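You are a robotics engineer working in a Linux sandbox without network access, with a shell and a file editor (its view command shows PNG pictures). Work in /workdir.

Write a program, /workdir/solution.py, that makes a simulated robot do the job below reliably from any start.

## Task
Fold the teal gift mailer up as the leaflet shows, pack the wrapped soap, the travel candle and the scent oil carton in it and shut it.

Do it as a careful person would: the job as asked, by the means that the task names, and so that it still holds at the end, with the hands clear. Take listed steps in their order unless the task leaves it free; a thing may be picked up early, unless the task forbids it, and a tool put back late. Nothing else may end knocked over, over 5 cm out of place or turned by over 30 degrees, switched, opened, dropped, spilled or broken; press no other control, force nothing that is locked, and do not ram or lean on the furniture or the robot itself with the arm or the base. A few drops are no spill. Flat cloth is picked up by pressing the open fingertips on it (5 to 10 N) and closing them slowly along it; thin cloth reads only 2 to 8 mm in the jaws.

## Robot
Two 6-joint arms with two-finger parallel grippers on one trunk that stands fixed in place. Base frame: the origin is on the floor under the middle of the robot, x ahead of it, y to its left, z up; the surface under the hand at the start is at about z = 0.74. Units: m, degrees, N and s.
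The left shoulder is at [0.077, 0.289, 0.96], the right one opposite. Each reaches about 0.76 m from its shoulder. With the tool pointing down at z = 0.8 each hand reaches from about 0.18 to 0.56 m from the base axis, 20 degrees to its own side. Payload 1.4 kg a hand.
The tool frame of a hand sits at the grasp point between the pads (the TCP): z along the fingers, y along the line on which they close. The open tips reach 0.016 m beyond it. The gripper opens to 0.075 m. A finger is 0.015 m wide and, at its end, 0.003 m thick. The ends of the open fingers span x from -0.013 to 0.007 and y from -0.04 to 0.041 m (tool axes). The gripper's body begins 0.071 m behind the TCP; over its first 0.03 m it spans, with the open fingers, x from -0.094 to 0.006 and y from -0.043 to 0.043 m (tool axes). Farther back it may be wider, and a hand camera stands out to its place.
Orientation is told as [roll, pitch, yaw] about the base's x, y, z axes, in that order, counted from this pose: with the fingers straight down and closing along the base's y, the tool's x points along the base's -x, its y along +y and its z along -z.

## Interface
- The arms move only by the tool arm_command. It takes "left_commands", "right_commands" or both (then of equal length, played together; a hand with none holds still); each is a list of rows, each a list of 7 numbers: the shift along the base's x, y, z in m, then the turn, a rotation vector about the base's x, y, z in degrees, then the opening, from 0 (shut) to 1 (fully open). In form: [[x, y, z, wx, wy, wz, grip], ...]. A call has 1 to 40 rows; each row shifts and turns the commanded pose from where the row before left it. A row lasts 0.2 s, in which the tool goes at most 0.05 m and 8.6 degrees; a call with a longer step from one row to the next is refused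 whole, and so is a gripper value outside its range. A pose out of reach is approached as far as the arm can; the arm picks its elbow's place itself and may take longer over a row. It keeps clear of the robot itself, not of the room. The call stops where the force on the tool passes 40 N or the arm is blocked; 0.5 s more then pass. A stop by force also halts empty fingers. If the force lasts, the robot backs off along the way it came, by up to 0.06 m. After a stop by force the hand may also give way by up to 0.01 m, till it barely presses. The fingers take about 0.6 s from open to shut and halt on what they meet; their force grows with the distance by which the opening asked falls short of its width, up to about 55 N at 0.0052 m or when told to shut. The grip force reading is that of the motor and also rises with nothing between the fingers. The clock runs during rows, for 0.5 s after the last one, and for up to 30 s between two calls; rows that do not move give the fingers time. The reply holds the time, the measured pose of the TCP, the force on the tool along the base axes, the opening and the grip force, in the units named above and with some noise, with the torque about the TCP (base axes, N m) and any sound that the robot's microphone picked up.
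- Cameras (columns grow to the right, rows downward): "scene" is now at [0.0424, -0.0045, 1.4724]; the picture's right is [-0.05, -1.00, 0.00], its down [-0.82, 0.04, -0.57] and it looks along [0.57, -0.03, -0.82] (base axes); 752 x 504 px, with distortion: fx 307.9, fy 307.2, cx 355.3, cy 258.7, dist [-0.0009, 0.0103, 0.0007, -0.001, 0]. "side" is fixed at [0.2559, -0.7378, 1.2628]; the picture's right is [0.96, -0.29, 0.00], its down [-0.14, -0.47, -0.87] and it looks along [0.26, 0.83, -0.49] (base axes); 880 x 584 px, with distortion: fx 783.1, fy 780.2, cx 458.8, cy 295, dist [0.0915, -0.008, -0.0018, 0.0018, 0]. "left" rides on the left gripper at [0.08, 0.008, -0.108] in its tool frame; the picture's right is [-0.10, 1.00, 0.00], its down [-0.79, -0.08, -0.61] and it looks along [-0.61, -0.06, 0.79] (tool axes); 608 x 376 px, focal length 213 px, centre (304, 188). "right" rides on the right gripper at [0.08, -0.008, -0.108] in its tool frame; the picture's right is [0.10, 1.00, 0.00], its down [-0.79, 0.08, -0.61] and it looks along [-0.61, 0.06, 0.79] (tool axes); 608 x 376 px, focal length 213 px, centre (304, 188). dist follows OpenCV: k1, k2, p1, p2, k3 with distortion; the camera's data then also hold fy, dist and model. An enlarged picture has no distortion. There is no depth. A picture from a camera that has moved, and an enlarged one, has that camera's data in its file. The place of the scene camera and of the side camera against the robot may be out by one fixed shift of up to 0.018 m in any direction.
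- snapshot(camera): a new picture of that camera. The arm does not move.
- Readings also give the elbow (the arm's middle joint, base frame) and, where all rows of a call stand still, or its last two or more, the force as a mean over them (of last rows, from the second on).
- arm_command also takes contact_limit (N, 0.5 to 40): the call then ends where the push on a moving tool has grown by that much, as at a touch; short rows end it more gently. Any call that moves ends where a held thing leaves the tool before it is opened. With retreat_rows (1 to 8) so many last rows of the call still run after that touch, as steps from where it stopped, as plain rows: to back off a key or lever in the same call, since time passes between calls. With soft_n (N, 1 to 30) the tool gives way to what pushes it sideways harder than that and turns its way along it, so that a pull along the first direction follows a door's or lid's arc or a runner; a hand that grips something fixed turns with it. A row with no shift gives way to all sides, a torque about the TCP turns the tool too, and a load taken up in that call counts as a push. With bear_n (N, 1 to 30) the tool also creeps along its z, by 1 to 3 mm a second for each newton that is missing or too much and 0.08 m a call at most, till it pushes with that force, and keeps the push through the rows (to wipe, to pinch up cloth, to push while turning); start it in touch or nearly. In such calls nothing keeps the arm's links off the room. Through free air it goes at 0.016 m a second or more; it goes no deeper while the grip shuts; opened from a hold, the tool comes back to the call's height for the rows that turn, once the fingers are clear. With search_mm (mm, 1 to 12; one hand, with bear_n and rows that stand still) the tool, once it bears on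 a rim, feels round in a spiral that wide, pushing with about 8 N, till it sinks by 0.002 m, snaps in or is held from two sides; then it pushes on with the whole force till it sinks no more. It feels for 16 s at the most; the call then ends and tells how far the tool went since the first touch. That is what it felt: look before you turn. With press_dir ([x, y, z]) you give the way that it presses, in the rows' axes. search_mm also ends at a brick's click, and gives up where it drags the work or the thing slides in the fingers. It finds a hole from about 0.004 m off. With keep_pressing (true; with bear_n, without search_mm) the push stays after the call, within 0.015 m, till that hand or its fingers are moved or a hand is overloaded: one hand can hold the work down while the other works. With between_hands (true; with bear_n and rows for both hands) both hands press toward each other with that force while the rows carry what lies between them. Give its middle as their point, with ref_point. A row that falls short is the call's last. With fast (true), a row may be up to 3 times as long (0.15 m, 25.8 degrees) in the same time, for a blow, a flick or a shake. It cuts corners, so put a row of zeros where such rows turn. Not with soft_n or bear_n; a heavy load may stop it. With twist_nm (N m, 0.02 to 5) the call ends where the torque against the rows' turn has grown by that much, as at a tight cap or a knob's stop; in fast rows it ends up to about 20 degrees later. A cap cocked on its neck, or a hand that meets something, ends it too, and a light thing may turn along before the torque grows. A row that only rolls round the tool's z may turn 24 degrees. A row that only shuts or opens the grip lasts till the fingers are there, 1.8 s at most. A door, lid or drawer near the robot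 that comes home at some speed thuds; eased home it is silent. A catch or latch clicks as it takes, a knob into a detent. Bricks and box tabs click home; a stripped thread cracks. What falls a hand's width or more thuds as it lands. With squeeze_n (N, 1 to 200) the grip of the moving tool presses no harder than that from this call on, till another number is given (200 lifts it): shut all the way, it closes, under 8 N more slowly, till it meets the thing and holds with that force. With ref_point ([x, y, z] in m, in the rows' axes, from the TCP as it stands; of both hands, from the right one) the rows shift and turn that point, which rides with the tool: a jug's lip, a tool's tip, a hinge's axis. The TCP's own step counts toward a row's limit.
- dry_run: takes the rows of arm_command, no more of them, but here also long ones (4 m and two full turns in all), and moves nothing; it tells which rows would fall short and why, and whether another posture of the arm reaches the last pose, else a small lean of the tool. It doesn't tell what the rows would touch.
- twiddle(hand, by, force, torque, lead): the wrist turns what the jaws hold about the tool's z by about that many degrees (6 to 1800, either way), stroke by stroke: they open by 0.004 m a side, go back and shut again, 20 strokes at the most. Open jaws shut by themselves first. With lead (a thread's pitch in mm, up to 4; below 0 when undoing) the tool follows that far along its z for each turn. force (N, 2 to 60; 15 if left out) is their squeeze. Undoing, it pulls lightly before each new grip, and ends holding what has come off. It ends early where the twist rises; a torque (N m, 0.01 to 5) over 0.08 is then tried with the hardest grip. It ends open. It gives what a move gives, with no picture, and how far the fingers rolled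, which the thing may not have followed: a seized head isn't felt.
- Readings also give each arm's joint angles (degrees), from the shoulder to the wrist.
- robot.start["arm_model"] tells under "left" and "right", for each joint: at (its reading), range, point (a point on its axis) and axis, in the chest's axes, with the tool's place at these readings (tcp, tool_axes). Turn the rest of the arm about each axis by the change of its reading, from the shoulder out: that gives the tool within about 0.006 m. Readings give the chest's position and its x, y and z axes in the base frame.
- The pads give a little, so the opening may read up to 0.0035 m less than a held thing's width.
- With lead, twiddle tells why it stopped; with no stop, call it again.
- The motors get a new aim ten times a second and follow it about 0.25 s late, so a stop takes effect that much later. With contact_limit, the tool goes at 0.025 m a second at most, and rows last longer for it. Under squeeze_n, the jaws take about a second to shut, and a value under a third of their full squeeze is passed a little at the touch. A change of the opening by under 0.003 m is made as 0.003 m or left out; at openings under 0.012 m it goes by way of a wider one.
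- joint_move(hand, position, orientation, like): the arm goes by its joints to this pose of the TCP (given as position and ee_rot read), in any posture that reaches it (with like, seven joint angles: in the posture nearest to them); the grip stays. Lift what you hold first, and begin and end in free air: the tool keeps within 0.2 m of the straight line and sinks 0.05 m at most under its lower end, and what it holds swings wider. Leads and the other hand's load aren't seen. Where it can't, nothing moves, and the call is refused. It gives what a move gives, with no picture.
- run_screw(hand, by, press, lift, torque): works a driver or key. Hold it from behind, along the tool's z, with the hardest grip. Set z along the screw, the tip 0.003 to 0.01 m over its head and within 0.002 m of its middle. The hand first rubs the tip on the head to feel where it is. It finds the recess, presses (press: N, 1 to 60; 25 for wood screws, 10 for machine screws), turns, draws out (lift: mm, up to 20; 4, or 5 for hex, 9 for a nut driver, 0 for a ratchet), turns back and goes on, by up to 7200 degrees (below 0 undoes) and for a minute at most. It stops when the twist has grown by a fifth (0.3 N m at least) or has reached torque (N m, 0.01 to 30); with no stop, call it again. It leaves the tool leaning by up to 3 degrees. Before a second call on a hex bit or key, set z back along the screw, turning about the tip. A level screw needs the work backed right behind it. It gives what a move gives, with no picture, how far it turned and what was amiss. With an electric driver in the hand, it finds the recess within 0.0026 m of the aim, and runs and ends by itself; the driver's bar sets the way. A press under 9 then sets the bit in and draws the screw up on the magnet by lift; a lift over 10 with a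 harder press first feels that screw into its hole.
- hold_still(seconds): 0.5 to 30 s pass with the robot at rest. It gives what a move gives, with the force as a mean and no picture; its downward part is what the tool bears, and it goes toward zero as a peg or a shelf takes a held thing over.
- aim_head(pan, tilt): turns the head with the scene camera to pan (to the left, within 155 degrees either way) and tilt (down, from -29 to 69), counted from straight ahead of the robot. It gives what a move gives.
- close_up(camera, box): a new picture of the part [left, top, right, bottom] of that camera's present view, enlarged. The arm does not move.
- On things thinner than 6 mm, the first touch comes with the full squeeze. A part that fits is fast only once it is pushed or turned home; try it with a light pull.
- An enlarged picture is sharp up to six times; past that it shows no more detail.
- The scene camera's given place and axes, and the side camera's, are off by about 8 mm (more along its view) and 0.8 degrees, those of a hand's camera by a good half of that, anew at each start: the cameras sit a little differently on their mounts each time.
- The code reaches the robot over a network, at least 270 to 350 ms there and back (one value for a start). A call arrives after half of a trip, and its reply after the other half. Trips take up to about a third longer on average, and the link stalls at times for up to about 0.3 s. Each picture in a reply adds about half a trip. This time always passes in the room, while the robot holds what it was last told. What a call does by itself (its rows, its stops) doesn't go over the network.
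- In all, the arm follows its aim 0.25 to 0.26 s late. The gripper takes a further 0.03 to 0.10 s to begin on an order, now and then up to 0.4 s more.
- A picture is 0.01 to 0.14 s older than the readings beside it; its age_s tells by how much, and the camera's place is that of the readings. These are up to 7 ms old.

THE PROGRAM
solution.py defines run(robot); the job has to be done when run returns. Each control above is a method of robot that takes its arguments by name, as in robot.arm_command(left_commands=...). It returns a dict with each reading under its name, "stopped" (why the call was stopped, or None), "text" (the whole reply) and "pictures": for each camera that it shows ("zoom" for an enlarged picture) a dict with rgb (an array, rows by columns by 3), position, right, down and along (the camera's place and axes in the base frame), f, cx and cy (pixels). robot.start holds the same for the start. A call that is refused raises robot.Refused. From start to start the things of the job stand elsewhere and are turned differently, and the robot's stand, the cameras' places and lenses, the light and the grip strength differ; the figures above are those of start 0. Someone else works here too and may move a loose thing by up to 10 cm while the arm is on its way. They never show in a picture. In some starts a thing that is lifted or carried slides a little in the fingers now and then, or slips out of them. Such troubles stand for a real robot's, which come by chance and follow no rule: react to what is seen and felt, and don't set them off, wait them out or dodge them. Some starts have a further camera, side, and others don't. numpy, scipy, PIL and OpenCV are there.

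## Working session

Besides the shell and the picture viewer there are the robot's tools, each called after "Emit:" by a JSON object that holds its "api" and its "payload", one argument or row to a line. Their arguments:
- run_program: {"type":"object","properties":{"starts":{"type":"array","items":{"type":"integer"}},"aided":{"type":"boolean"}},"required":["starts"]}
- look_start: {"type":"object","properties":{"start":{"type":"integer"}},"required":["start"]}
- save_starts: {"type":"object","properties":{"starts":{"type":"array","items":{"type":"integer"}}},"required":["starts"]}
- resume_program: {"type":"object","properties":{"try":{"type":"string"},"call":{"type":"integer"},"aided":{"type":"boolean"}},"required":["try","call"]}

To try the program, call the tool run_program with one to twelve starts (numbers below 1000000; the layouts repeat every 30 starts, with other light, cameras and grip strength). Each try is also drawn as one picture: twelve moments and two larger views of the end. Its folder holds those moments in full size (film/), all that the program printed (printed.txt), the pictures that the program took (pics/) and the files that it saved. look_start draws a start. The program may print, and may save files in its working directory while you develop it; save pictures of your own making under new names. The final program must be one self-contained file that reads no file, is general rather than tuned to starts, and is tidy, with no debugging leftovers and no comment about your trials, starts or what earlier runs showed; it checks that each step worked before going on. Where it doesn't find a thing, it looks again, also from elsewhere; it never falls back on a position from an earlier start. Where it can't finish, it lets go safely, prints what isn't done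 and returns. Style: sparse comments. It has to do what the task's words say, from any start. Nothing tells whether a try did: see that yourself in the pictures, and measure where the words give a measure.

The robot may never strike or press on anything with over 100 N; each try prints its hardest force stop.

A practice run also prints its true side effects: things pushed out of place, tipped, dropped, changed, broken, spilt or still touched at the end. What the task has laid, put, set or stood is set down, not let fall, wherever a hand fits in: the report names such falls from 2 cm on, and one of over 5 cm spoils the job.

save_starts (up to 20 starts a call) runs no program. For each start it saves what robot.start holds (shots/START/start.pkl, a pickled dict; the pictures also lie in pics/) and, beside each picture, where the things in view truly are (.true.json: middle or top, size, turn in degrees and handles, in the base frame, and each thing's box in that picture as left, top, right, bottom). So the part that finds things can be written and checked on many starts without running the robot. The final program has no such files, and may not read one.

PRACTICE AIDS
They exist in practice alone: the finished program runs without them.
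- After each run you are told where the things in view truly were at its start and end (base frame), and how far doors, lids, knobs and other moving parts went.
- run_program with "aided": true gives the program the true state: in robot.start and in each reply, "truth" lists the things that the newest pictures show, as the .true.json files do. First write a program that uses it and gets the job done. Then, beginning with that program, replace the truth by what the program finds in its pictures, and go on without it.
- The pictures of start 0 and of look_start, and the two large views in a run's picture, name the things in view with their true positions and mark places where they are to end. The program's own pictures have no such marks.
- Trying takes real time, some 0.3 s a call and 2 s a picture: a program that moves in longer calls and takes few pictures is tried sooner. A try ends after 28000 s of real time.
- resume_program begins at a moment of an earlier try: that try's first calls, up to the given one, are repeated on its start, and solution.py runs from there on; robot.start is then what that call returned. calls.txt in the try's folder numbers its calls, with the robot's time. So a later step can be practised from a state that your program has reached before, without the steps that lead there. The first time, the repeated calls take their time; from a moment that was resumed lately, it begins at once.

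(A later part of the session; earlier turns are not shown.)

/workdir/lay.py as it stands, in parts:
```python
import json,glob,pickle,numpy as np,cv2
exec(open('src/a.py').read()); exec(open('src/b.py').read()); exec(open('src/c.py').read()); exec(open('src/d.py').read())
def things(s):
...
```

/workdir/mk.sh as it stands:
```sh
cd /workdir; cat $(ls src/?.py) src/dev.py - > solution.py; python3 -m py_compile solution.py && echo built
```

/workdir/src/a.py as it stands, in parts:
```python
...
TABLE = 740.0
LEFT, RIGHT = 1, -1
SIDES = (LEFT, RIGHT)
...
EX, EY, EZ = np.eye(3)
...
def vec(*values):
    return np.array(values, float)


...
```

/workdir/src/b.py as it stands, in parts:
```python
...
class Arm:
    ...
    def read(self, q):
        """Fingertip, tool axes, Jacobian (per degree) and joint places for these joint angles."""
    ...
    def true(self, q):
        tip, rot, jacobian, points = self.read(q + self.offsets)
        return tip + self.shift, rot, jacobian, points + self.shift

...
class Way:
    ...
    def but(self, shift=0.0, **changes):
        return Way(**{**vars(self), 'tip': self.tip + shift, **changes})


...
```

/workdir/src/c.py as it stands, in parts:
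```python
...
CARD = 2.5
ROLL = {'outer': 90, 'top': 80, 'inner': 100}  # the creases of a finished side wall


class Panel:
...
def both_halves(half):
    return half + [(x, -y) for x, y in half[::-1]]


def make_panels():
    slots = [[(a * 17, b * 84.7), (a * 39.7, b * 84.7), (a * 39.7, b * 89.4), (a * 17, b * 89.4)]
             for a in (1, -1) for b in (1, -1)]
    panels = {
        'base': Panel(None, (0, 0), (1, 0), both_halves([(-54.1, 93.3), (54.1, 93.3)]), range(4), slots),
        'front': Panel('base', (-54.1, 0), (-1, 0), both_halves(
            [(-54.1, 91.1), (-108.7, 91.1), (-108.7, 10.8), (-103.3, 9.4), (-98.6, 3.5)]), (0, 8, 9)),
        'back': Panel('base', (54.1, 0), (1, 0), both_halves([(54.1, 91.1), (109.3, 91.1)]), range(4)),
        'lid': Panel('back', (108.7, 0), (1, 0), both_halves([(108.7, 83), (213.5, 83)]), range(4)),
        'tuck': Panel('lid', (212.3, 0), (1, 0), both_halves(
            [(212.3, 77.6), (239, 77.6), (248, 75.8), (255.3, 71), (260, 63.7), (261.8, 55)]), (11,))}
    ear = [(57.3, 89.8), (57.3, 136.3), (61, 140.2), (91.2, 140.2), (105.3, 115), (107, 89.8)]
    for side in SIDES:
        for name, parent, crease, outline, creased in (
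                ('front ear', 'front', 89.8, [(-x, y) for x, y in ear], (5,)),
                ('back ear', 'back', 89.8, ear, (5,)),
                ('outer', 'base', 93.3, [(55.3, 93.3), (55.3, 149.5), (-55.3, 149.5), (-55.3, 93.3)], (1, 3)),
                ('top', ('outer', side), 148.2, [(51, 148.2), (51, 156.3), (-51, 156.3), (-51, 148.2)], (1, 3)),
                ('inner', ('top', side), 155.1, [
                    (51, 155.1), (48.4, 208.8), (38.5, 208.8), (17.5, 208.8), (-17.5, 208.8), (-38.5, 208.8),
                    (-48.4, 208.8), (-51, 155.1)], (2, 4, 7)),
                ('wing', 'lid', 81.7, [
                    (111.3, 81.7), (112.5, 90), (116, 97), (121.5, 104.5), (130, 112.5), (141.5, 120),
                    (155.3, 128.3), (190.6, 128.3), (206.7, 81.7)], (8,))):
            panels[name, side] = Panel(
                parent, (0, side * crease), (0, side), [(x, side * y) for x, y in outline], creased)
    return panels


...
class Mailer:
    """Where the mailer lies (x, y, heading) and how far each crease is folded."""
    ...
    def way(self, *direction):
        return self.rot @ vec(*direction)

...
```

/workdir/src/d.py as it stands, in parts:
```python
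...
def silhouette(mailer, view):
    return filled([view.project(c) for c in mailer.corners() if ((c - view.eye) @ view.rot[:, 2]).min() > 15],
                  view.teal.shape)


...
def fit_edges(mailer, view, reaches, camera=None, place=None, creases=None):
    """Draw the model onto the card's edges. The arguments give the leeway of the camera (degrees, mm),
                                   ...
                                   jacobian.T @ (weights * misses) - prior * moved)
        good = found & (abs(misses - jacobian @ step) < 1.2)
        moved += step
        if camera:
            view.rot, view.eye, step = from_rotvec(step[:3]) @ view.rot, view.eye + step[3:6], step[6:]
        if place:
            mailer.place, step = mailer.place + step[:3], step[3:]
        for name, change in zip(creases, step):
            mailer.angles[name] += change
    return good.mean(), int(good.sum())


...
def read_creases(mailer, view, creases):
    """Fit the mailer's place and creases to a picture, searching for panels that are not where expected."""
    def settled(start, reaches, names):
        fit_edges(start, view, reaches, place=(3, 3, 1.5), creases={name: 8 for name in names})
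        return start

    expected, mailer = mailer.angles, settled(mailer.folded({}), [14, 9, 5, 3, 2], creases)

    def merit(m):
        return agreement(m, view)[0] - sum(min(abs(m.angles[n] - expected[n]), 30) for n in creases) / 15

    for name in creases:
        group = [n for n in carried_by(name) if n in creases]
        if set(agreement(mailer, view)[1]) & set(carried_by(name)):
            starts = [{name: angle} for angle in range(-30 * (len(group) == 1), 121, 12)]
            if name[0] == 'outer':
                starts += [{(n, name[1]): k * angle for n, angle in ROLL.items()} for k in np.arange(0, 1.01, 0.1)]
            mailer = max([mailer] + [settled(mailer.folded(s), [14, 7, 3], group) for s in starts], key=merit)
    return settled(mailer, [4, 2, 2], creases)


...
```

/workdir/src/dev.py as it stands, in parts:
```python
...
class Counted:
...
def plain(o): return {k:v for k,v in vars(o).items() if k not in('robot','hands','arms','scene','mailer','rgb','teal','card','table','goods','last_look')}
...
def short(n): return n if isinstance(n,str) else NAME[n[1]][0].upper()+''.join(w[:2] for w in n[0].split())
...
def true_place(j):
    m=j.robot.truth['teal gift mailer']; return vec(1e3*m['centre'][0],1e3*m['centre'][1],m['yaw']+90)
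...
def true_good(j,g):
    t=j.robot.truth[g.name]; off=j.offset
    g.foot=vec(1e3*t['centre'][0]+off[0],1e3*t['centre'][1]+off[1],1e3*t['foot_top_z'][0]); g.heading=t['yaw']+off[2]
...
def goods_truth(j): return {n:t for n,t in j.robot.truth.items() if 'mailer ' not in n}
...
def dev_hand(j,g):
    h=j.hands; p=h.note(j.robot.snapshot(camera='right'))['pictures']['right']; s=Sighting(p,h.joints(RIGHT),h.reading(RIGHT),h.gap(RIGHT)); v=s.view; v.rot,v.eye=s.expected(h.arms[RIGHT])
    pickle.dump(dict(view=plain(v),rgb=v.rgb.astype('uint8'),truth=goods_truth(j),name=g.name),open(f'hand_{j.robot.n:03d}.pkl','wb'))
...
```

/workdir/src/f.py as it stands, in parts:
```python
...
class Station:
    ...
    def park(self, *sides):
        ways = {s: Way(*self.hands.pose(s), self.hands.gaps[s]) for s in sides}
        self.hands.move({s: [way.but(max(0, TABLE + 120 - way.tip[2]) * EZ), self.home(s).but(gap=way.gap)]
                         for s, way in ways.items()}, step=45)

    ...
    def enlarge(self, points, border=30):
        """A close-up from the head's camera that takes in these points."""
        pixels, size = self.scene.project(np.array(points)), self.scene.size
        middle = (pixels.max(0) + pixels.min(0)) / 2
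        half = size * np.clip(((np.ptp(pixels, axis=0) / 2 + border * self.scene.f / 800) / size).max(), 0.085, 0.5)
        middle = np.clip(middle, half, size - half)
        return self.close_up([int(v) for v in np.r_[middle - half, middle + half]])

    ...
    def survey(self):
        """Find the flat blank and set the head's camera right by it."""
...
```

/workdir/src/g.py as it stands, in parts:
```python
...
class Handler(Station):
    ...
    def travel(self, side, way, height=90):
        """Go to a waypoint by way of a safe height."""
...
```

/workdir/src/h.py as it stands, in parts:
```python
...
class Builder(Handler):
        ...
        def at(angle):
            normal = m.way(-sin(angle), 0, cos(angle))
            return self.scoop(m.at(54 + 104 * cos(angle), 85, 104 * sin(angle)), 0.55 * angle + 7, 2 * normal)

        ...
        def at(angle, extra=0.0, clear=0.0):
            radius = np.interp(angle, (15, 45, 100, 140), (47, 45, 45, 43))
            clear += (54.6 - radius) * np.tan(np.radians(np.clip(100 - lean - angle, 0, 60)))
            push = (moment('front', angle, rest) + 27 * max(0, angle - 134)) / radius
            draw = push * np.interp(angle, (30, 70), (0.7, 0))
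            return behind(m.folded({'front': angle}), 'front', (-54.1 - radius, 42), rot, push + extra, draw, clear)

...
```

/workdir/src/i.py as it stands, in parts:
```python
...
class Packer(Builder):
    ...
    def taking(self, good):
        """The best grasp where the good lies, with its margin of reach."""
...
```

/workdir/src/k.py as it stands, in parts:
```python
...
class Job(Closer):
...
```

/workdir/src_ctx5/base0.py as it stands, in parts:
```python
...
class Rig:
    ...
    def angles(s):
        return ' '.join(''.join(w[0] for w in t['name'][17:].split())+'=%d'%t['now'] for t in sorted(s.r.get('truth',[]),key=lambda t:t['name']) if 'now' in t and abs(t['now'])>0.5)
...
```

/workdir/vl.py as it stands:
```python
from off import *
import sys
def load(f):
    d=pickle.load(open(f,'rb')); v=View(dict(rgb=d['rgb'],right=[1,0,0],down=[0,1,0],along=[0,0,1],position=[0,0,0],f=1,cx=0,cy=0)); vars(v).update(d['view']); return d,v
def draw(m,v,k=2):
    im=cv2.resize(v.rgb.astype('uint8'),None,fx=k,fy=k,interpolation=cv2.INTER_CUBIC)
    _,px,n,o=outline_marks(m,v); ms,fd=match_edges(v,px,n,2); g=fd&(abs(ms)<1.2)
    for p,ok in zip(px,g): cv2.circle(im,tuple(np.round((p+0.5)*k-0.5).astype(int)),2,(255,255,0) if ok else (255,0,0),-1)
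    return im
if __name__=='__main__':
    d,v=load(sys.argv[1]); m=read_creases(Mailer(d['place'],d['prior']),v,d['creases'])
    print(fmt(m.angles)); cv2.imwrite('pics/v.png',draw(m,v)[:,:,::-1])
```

View /workdir/pics/v.png

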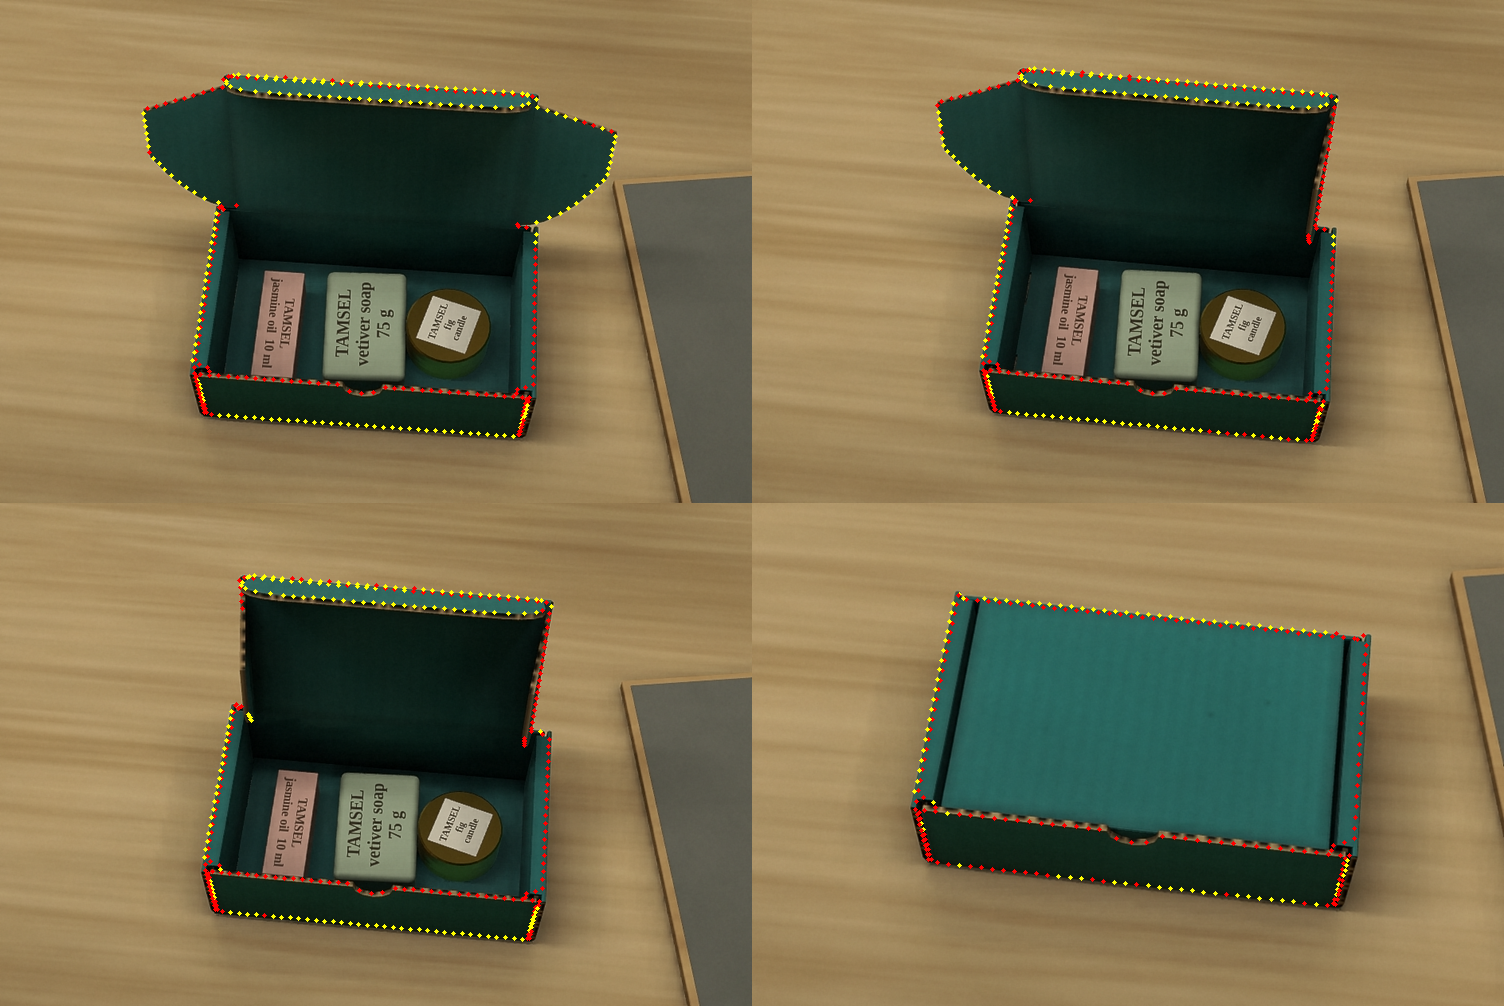

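```bash
cd /workdir && python3 - <<'E'
from vl import *
d,v=load(f'runs/058_start3/look_436.pkl')
m=Mailer(d['true_place']+[0,17.5,0],d['true']); m.angles['base']=0
fit_edges(m,v,[4,2],place=(3,3,1)); print(m.place, d['true_place'], v.f/np.linalg.norm(v.eye-m.at(0,0,0)), v.eye)
im=draw(m,v,3)
cv2.imwrite('pics/v.png',im[220:1300,440:2000,::-1])
E
cat shots/3/pics/000_scene.true.json | python3 -c "
import json,sys
for t in json.load(sys.stdin): print(t)" | cut -c1-330 | head -40
```

```text
[410.8  52.7  -0.8] [411.  35.  -1.] 2.139314105016514 [  37.3   18.9 1459.9]
time_s
things
```

View /workdir/pics/v.png

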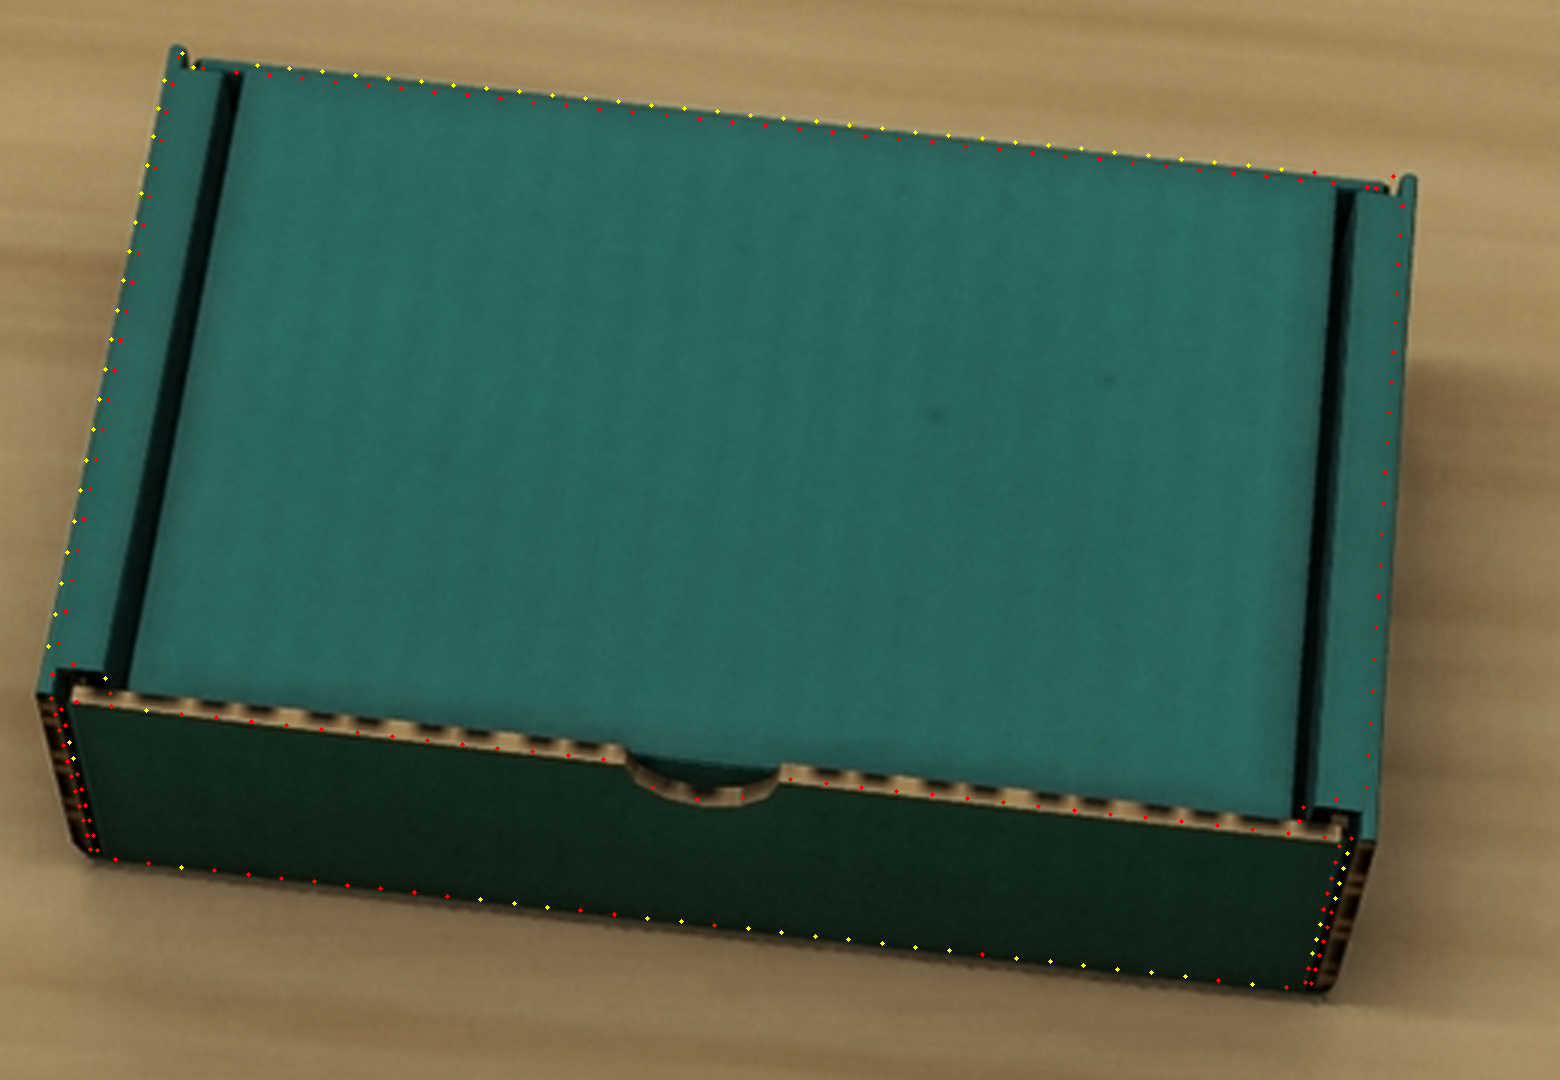

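```bash
cd /workdir
cat > tv.py <<'E'
from vl import *
import glob,sys
from multiprocessing import Pool
def one(f):
    d,v=load(f); t=time.time()
    cr=[n for n in d['creases'] if not(n in('front','back') and ('outer',1) not in d['creases'] and ('outer',-1) not in d['creases'])]
    pr=dict(d['prior'])
    if 'front' not in cr: pr.update(front=89,back=89)
    m=read_creases(Mailer(d['place'],pr),v,cr)
    sh,c=fit_edges(m,v,[2],place=(.1,.1,.1)); s=silhouette(m,v)
    stray=(v.teal>cv2.dilate(s,np.ones((7,7)))).sum()/s.sum(); cover=(v.teal&(s>0)).sum()/s.sum()
    out=f'{f[5:]} {sh:.2f}/{c} stray {stray:.3f} cover {cover:.2f} {time.time()-t:.1f}s'
    if 'true' in d: out+=f' off {m.place-d["true_place"]} '+' '.join(f'{short(k)} {m.angles[k]:.0f}!={d["true"][k]:.0f}' for k in cr if k in d['fresh'] and abs(m.angles[k]-d['true'][k])>3)
    return out
if __name__=='__main__':
    fs=sorted(sum([glob.glob(f'runs/{p}/look_*.pkl') for p in sys.argv[1:]],[]))
    with Pool(4) as p:
        for o in p.imap(one,fs): print(o)
E
nproc; python3 tv.py '04[89]*' '05*'
```

```text
2
048_start3/look_043.pkl 0.98/329 stray 0.000 cover 0.98 0.3s off [-0.3 17.2  0.6] Lto 3!=0
048_start3/look_051.pkl 0.97/324 stray 0.000 cover 0.98 0.3s off [-1.  17.9  0.6] 
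048_start3/look_059.pkl 0.94/313 stray 0.000 cover 0.98 2.5s off [-0.6 17.6  0.6] Lin 3!=-0
048_start3/look_069.pkl 0.94/314 stray 0.000 cover 0.98 1.1s off [-0.8 17.6  1. ] Lin 4!=-0
048_start3/look_077.pkl 0.93/309 stray 0.000 cover 0.98 2.5s off [-0.8 17.3  1. ] 
048_start3/look_087.pkl 0.93/311 stray 0.000 cover 0.98 2.5s off [-0.6 17.4  0.9] 
048_start3/look_097.pkl 0.93/310 stray 0.000 cover 0.98 2.6s off [-0.4 17.3  0.8] 
048_start3/look_107.pkl 0.93/302 stray 0.000 cover 0.98 2.2s off [ 0.  17.8  0.2] 
048_start3/look_116.pkl 0.93/310 stray 0.000 cover 0.98 2.5s off [-0.8 17.9  0.9] 
049_start3/look_074.pkl 0.92/293 stray 0.043 cover 0.98 2.5s off [-0.6 17.3  0.4] Lwi 5!=11
049_start3/look_093.pkl 0.91/324 stray 0.045 cover 0.96 1.4s off [-0.1 17.1  0.1] back 44!=41 Lin 6!=-0 Lwi 4!=11
049_start3/look_112.pkl 0.69/255 stray 0.065 cover 0.94 4.2s off [-0.7 17.9  0.9] Lfrea -17!=-21 Lin 3!=0 Lwi 4!=10
049_start3/look_133.pkl 0.72/249 stray 0.000 cover 0.95 2.4s off [-0.9 17.6  0.7] Lin 4!=0
049_start3/look_154.pkl 0.78/262 stray 0.012 cover 0.94 2.0s off [-1.  17.7  0.8] back 70!=74 lid 4!=1
049_start3/look_168.pkl 0.81/264 stray 0.018 cover 0.95 1.4s off [-0.2 17.7  0.8] 
049_start3/look_176.pkl 0.76/249 stray 0.000 cover 0.95 1.9s off [-0.8 17.1  0.2] lid 4!=1
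049_start3/look_193.pkl 0.77/271 stray 0.000 cover 0.94 4.0s off [-1.  17.8  0.7] lid 5!=1
049_start3/look_201.pkl 0.78/275 stray 0.000 cover 0.94 4.1s off [-0.9 17.8  0.3] lid 4!=1
049_start3/look_218.pkl 0.77/271 stray 0.000 cover 0.94 3.4s off [-1.4 17.5  0.2] lid 5!=1 Lin 4!=0
049_start3/look_235.pkl 0.76/270 stray 0.000 cover 0.94 3.4s off [-1.1 17.3  0.1] lid 5!=1
049_start3/look_252.pkl 0.76/267 stray 0.000 cover 0.94 3.4s off [-0.8 17.2  0.1] back 84!=87 lid 5!=1
050_start3/look_177.pkl 0.77/251 stray 0.000 cover 0.95 1.9s off [-0.7 17.1  0.2] lid 4!=1
050_start3/look_210.pkl 0.48/98 stray 0.234 cover 0.42 7.7s off [ 0.2 17.6  1. ] back 120!=87 Lfrea -3!=79 Rto 60!=73 Rin 102!=107
050_start3/look_212.pkl 0.12/29 stray 0.361 cover 0.41 8.3s off [317.6 -43.7  42.8] front 65!=84 back 120!=87 Lfrea 43!=79 Lbaea 18!=90 Lou 4!=0 Lto 8!=0 Rfrea 6!=90 Rbaea 99!=90 Rou -4!=90 Rto -2!=73 Rin -11!=107
050_start3/look_214.pkl 0.11/19 stray 0.343 cover 0.40 8.7s off [309.8 -40.7  41.8] front 60!=84 back 119!=87 Lfrea -18!=79 Lbaea 30!=90 Lou -5!=0 Lto 28!=0 Rfrea 6!=90 Rbaea 104!=90 Rou -0!=90 Rto -4!=73 Rin 4!=107
050_start3/look_216.pkl 0.07/20 stray 0.359 cover 0.39 8.9s off [319.2 -31.9  39.9] front 64!=84 back 123!=87 Lfrea 38!=79 Lou 3!=0 Rbaea 102!=90 Rou 2!=90 Rto -6!=73 Rin -9!=107
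051_start3/look_177.pkl 0.76/248 stray 0.000 cover 0.95 1.9s off [-0.7 17.1  0.2] 
051_start3/look_208.pkl 0.78/225 stray 0.000 cover 0.96 2.3s off [-0.2 17.5  0.4] 
051_start3/look_221.pkl 0.76/217 stray 0.000 cover 0.96 1.3s off [ 0.3 17.4  1.2] 
051_start3/look_229.pkl 0.78/225 stray 0.000 cover 0.96 1.2s off [-0.5 17.4  0.5] Lto 5!=0
051_start3/look_253.pkl 0.53/137 stray 0.000 cover 0.96 0.6s off [ 0.9 17.8  0.1] 
052_start3/look_254.pkl 0.53/136 stray 0.000 cover 0.96 0.6s off [ 0.8 17.9  0.1] 
052_start3/look_263.pkl 0.54/150 stray 0.000 cover 0.96 0.6s off [ 0.8 17.9  0.7] 
052_start3/look_275.pkl 0.55/152 stray 0.000 cover 0.89 0.6s off [ 0.8 17.9  0.7] 
052_start3/look_287.pkl 0.52/142 stray 0.000 cover 0.85 0.6s off [ 0.7 17.7  0.4] 
052_start3/look_299.pkl 0.51/140 stray 0.000 cover 0.81 0.6s off [ 0.6 17.7  0.3] 
053_start3/look_301.pkl 0.51/140 stray 0.000 cover 0.81 0.6s off [ 0.5 17.5  0.4] 
053_start3/look_326.pkl 0.52/142 stray 0.000 cover 0.79 1.2s off [ 1.2 17.3  0.1] Lwi 12!=7
053_start3/look_349.pkl 0.51/141 stray 0.000 cover 0.80 1.1s off [ 0.5 16.4 -0.2] 
053_start3/look_372.pkl 0.47/121 stray 0.000 cover 0.79 1.2s off [ 1.  16.9 -0.3] Rwi 90!=95
053_start3/look_397.pkl 0.46/123 stray 0.002 cover 0.78 0.6s off [ 0.6 17.3 -0.3] Rwi 95!=84
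053_start3/look_421.pkl 0.51/130 stray 0.000 cover 0.75 0.1s off [ 1.  17.3  0. ] 
055_start3/look_442.pkl 0.56/159 stray 0.001 cover 0.71 1.2s off [ 0.  18.  -0.1] 
056_start3/look_301.pkl 0.51/140 stray 0.000 cover 0.81 0.7s off [ 0.6 17.8  0.3] 
056_start3/look_328.pkl 0.54/145 stray 0.000 cover 0.79 1.2s off [ 0.3 17.2  0.3] Lwi 12!=7
056_start3/look_353.pkl 0.53/140 stray 0.000 cover 0.80 1.2s off [ 1.  17.6  0.5] 
056_start3/look_369.pkl 0.50/124 stray 0.000 cover 0.79 0.6s off [ 0.4 17.6  0.2] 
056_start3/look_385.pkl 0.47/124 stray 0.000 cover 0.78 1.1s off [ 0.5 17.5  0.4] 
056_start3/look_400.pkl 0.50/131 stray 0.000 cover 0.78 1.1s off [-0.1 18.  -0. ] tuck 5!=0
056_start3/look_402.pkl 0.51/133 stray 0.000 cover 0.78 0.6s off [ 0.4 17.9  0. ] tuck 4!=0
057_start3/look_301.pkl 0.51/140 stray 0.000 cover 0.81 0.6s off [ 0.6 17.8  0.3] 
057_start3/look_358.pkl 0.51/139 stray 0.000 cover 0.80 1.2s off [ 1.4 16.3  0.8] 
057_start3/look_407.pkl 0.49/127 stray 0.000 cover 0.79 0.6s off [ 0.9 17.8  0.4] 
057_start3/look_422.pkl 0.45/148 stray 0.001 cover 0.71 0.6s off [-0.7 18.2  0.1] 
057_start3/look_454.pkl 0.00/0 stray 0.000 cover 0.00 1.7s off [ 147.3  421.2 -269.9] lid 36!=14 tuck 78!=117 Lwi 18!=101 Rwi 40!=48
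057_start3/look_456.pkl 0.00/0 stray 0.000 cover 0.00 1.6s off [  20.   404.  -233.9] lid 120!=14 tuck 56!=117 Rwi 54!=48
057_start3/look_458.pkl 0.00/0 stray 0.000 cover 0.00 1.1s off [  16.   412.  -245.9] lid 36!=14 tuck 78!=117 Rwi 40!=48
057_start3/look_460.pkl 0.00/0 stray 0.000 cover 0.00 1.2s off [  24.   348.  -266.9] lid 36!=14 tuck 78!=117 Rwi 40!=48
058_start3/look_301.pkl 0.51/140 stray 0.000 cover 0.81 0.6s off [ 0.6 17.8  0.3] 
058_start3/look_316.pkl 0.50/167 stray 0.000 cover 0.78 0.7s off [ 1.1 17.6  0.7] 
058_start3/look_355.pkl 0.47/157 stray 0.000 cover 0.75 0.6s off [ 0.6 16.5 -0. ] Lwi 10!=7
058_start3/look_394.pkl 0.52/141 stray 0.000 cover 0.71 1.0s off [-0.5 18.5  0.4] 
058_start3/look_436.pkl 0.54/135 stray 0.003 cover 0.94 0.1s off [-0.9 18.   0. ] 
```

```bash
cd /workdir && python3 - <<'E'
import re
s=open('src/c.py').read()
s=s.replace("""ROLL = {'outer': 90, 'top': 80, 'inner': 100}  # the creases of a finished side wall
""","""ROLL = {'outer': 90, 'top': 80, 'inner': 100}  # the creases of a finished side wall
MOST = {'front': 108, 'back': 108, 'lid': 92, 'tuck': 90}  # how far creases can stand when left alone
""")
s=s.replace("[(51, 148.2), (51, 156.3), (-51, 156.3), (-51, 148.2)]","[(51, 147.1), (51, 156.3), (-51, 156.3), (-51, 147.1)]")
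s=s.replace("both_halves([(108.7, 83), (213.5, 83)])","both_halves([(107.7, 83), (213.5, 83)])")
open('src/c.py','w').write(s)
s=open('src/d.py').read()
s=s.replace("            mailer.angles[name] += change\n","            mailer.angles[name] = min(mailer.angles[name] + change, MOST.get(name, 130))\n")
s=s.replace("for angle in range(-30 * (len(group) == 1), 121, 12)]","for angle in range(-30 * (len(group) == 1), MOST.get(name, 121), 12)]")
open('src/d.py','w').write(s)
s=open('tv.py').read()
s=s.replace("if k in d['fresh'] and","if (k in d['fresh'] or 'front' not in cr) and")
open('tv.py','w').write(s)
E
python3 tv.py '05[1-68]*'
```

```text
051_start3/look_177.pkl 0.76/249 stray 0.000 cover 0.95 1.6s off [-0.6 17.1  0.2] 
051_start3/look_208.pkl 0.86/246 stray 0.000 cover 0.95 2.2s off [-0.2 17.4  0.4] 
051_start3/look_221.pkl 0.83/238 stray 0.000 cover 0.96 0.9s off [ 0.3 17.3  1.2] Lin 4!=0
051_start3/look_229.pkl 0.86/245 stray 0.000 cover 0.96 1.1s off [-0.5 17.3  0.5] Lto 4!=0
051_start3/look_253.pkl 0.63/163 stray 0.000 cover 0.96 0.5s off [ 0.7 17.   0.2] 
052_start3/look_254.pkl 0.64/168 stray 0.000 cover 0.96 0.5s off [ 0.7 17.   0.3] 
052_start3/look_263.pkl 0.63/172 stray 0.000 cover 0.96 0.5s off [ 0.8 17.4  0.8] 
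052_start3/look_275.pkl 0.62/171 stray 0.000 cover 0.89 0.4s off [ 0.8 17.4  0.8] 
052_start3/look_287.pkl 0.61/168 stray 0.000 cover 0.85 0.4s off [ 0.6 17.1  0.5] 
052_start3/look_299.pkl 0.62/170 stray 0.000 cover 0.81 0.5s off [ 0.7 17.1  0.4] 
053_start3/look_301.pkl 0.62/169 stray 0.000 cover 0.81 0.5s off [ 0.7 17.1  0.5] 
053_start3/look_326.pkl 0.64/176 stray 0.000 cover 0.79 1.1s off [ 1.1 17.2  0.4] Lwi 10!=7
053_start3/look_349.pkl 0.62/171 stray 0.000 cover 0.80 1.1s off [ 0.5 16.5  0. ] 
053_start3/look_372.pkl 0.56/151 stray 0.000 cover 0.79 0.5s off [ 1.5 17.2 -0. ] 
053_start3/look_397.pkl 0.58/155 stray 0.002 cover 0.78 0.4s off [ 1.4 16.8  0.1] tuck 4!=0 Rwi 95!=84
053_start3/look_421.pkl 0.61/156 stray 0.000 cover 0.75 0.1s off [ 1.  16.5  0.1] tuck 32!=29
055_start3/look_442.pkl 0.59/186 stray 0.000 cover 0.72 0.5s off [ 0.8 17.   0. ] 
056_start3/look_301.pkl 0.60/164 stray 0.000 cover 0.81 0.5s off [ 0.6 17.1  0.4] 
056_start3/look_328.pkl 0.61/165 stray 0.000 cover 0.79 1.1s off [ 0.1 17.1  0.7] 
056_start3/look_353.pkl 0.64/169 stray 0.000 cover 0.80 1.1s off [ 1.  17.1  0.7] 
056_start3/look_369.pkl 0.61/153 stray 0.000 cover 0.79 0.5s off [ 0.9 16.8  0.6] tuck 3!=0
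056_start3/look_385.pkl 0.60/162 stray 0.000 cover 0.78 1.0s off [ 0.4 16.7  0.6] tuck 3!=0
056_start3/look_400.pkl 0.57/153 stray 0.000 cover 0.79 0.5s off [ 0.7 17.2  0.2] tuck 4!=0 Rwi 94!=88
056_start3/look_402.pkl 0.60/156 stray 0.000 cover 0.78 0.1s off [-0.7 17.2  0.3] tuck 5!=0
058_start3/look_301.pkl 0.60/164 stray 0.000 cover 0.81 0.5s off [ 0.6 17.1  0.4] 
058_start3/look_316.pkl 0.60/200 stray 0.000 cover 0.78 0.5s off [ 1.1 17.4  0.7] 
058_start3/look_355.pkl 0.58/185 stray 0.000 cover 0.75 1.0s off [ 0.9 16.7  0.3] Rwi 91!=99
058_start3/look_394.pkl 0.56/170 stray 0.000 cover 0.71 0.9s off [ 0.8 17.4  0.4] Rwi 91!=99
058_start3/look_436.pkl 0.51/126 stray 0.000 cover 0.94 0.6s off [-0.8 16.9  0. ] lid 54!=91 Lwi 78!=97 Rwi 90!=98
```

```bash
cd /workdir && ls runs/052_start3/*.pkl runs/048_start3/goods* && python3 - <<'E'
from vl import *
import glob
ims=[]
for f in sorted(glob.glob('runs/052_start3/goods_*.pkl'))[1:3]:
    d,v=load(f); ims.append(v.rgb.astype('uint8'))
top=np.hstack(ims); ims=[]
for f in sorted(glob.glob('runs/052_start3/hand_*.pkl')):
    d,v=load(f); ims.append(cv2.resize(v.rgb.astype('uint8'),(501,310)))
bot=np.hstack(ims); W=min(top.shape[1],bot.shape[1])
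cv2.imwrite('pics/v.png',np.vstack([top[:,:W],bot[:,:W]])[:,:,::-1])
for k,t in d['truth'].items(): print(k,t)
E
```

```text
runs/048_start3/goods_034.pkl
runs/052_start3/ck_end.pkl
runs/052_start3/ck_packscentoil1.pkl
runs/052_start3/ck_packtravelca1.pkl
runs/052_start3/ck_packwrappeds1.pkl
runs/052_start3/ck_slide1.pkl
runs/052_start3/goods_264.pkl
runs/052_start3/goods_276.pkl
runs/052_start3/goods_288.pkl
runs/052_start3/goods_300.pkl
runs/052_start3/hand_267.pkl
runs/052_start3/hand_279.pkl
runs/052_start3/hand_291.pkl
runs/052_start3/look_254.pkl
runs/052_start3/look_263.pkl
runs/052_start3/look_275.pkl
runs/052_start3/look_287.pkl
runs/052_start3/look_299.pkl
teal gift mailer {'name': 'teal gift mailer', 'centre': [0.406, 0.041, 0.741], 'size': [0.186, 0.108, 0.003], 'yaw': -89.0, 'tilt': 0, 'foot_top_z': [0.74, 0.743]}
wrapped soap {'name': 'wrapped soap', 'centre': [0.406, 0.047, 0.753], 'size': [0.072, 0.048, 0.021], 'yaw': 1.0, 'tilt': 0, 'foot_top_z': [0.743, 0.764]}
travel candle {'name': 'travel candle', 'centre': [0.409, -0.005, 0.755], 'size': [0.05, 0.05, 0.024], 'yaw': -15.0, 'tilt': 0, 'foot_top_z': [0.743, 0.767]}
scent oil carton {'name': 'scent oil carton', 'centre': [0.495, -0.176, 0.761], 'size': [0.07, 0.024, 0.024], 'yaw': -85.0, 'tilt': 0, 'foot_top_z': [0.749, 0.773]}
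gift goods board {'name': 'gift goods board', 'centre': [0.412, -0.194, 0.744], 'size': [0.13, 0.28, 0.009], 'yaw': -80.0, 'tilt': 0, 'foot_top_z': [0.74, 0.749]}
```

View /workdir/pics/v.png

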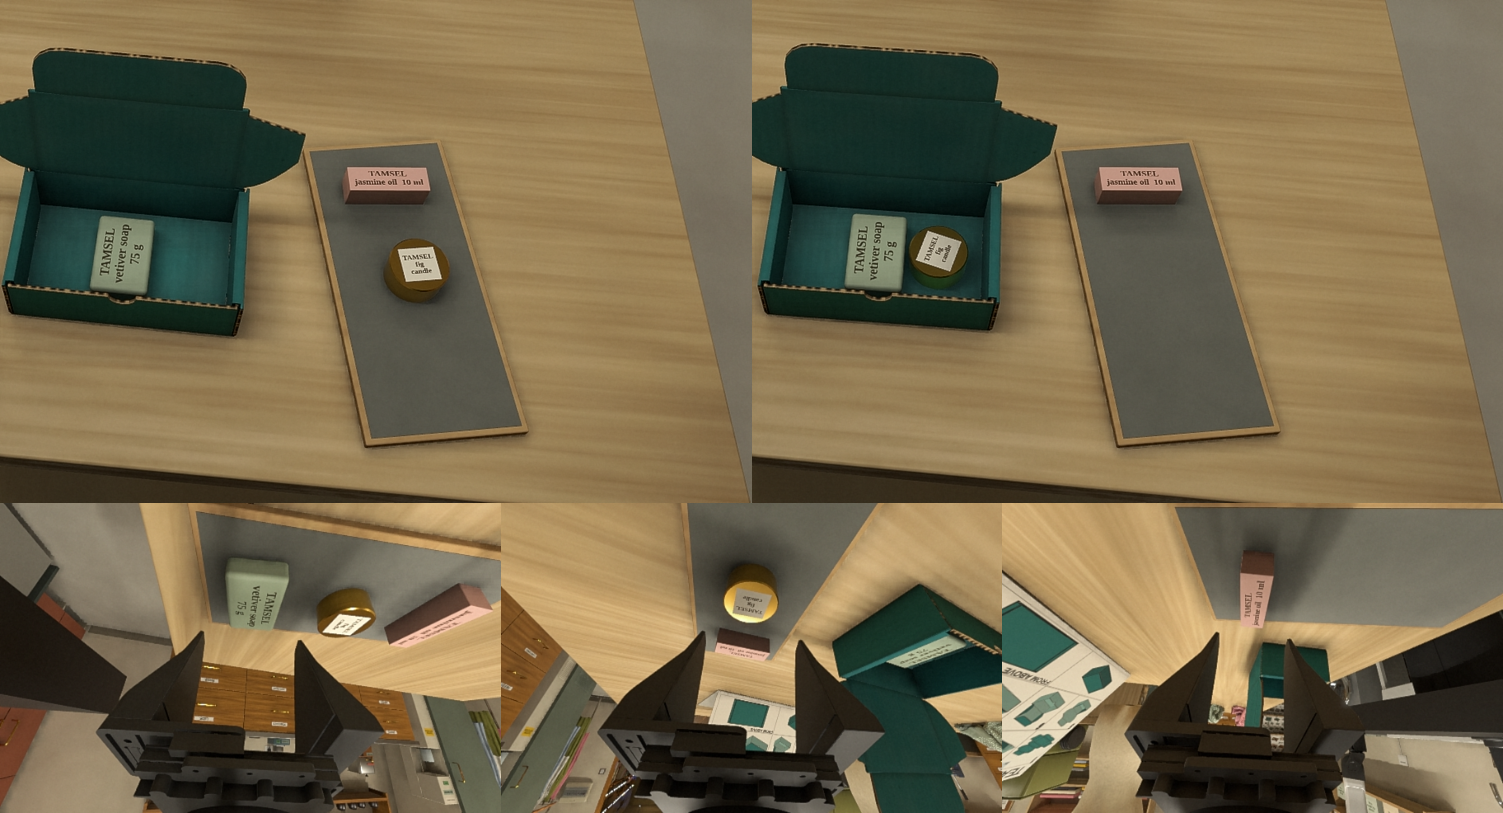

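```bash
cd /workdir && python3 - <<'E'
from vl import *
import json
ims=[]
for s in range(30):
    st=pickle.load(open(f'shots/{s}/start.pkl','rb')); rgb=st['pictures']['scene']['rgb']
    T={t['name']:t for t in json.load(open(f'shots/{s}/pics/000_scene.true.json'))['things']}
    b=T['gift goods board']; bx=[v for k,v in b.items() if 'box' in k][0]
    cx,cy=int((bx[0]+bx[2])/2),int((bx[1]+bx[3])/2); k=rgb.shape[1]/752
    r=int(75*k); c=np.pad(rgb,((r,r),(r,r),(0,0)))[cy:cy+2*r,cx:cx+2*r]
    ims.append(cv2.resize(c,(250,250),interpolation=cv2.INTER_CUBIC))
    if s<2: print(list(T)[:1],[n for n in T if 'mailer' not in n])
cv2.imwrite('pics/v.png',np.vstack([np.hstack(ims[i:i+6]) for i in range(0,30,6)])[:,:,::-1])
E
```

```text
['teal gift mailer'] ['wrapped soap', 'travel candle', 'scent oil carton', 'gift goods board']Traceback (most recent call last):
  File "<stdin>", line 7, in <module>
KeyError: 'gift goods board'
```

View /workdir/pics/v.png

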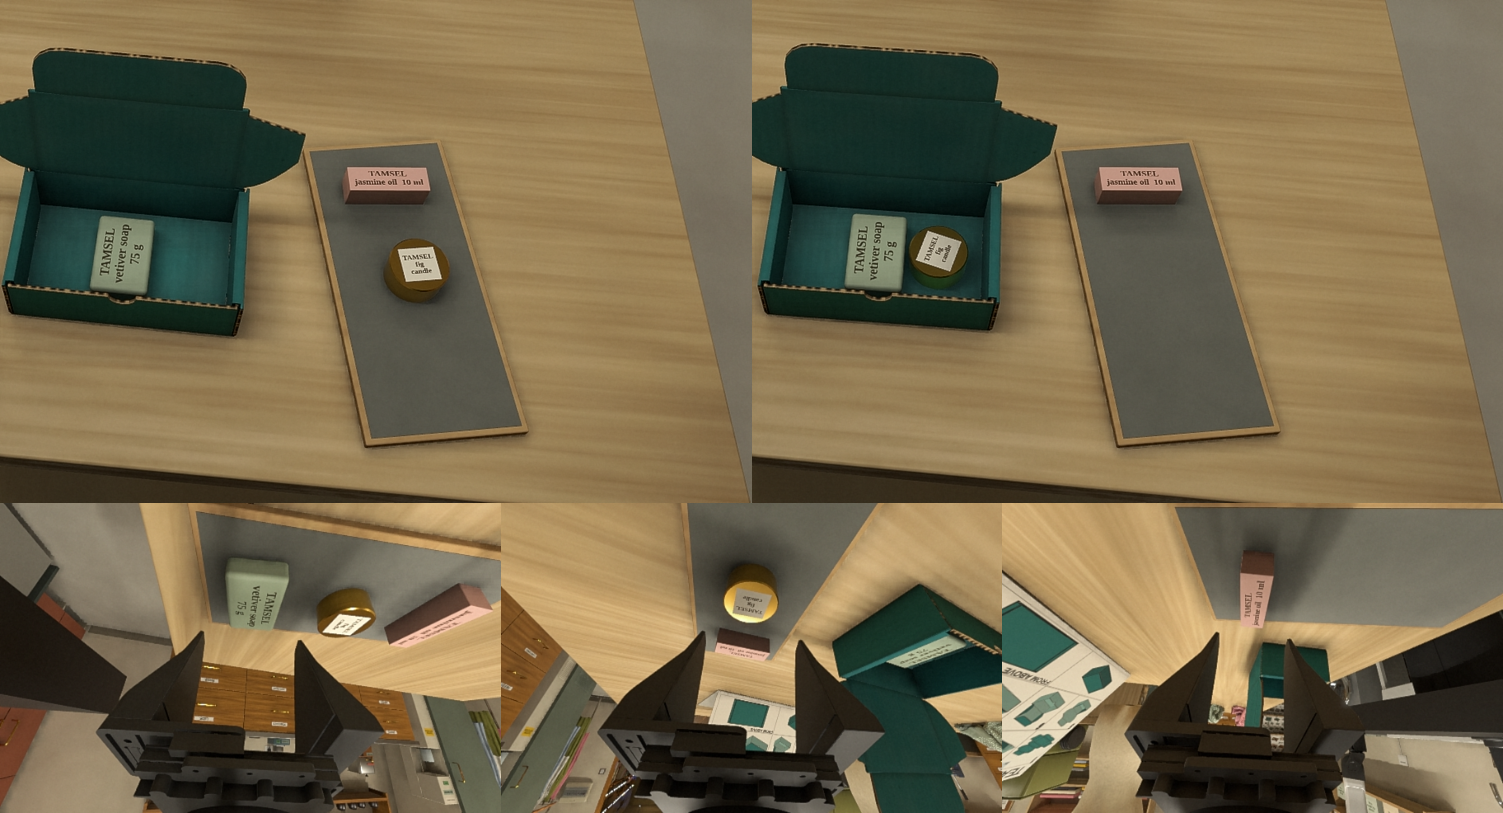

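```bash
cd /workdir && sh mk.sh <<'E'
def run(robot):
    j=Job(Counted(robot)); j.park(*SIDES); j.survey(); j.offset=j.mailer.place-true_place(j); print(j.mailer.place,j.offset)
    v=j.enlarge([vec(x,y,TABLE) for x in (250,700) for y in(-430,100)],0)
    pickle.dump(dict(view=plain(v),rgb=v.rgb.astype('uint8'),truth=goods_truth(j),place=j.mailer.place,offset=j.offset),open('goods.pkl','wb'))
    for g in j.goods:
        true_good(j,g); way,margin=j.taking(g); print(g,g.foot,g.heading,margin)
        if margin>2:
            way.gap=min(75,g.size[1]+30); j.travel(RIGHT,way.but(60*EZ),height=110); dev_hand(j,g)
E
```

```text
built
```

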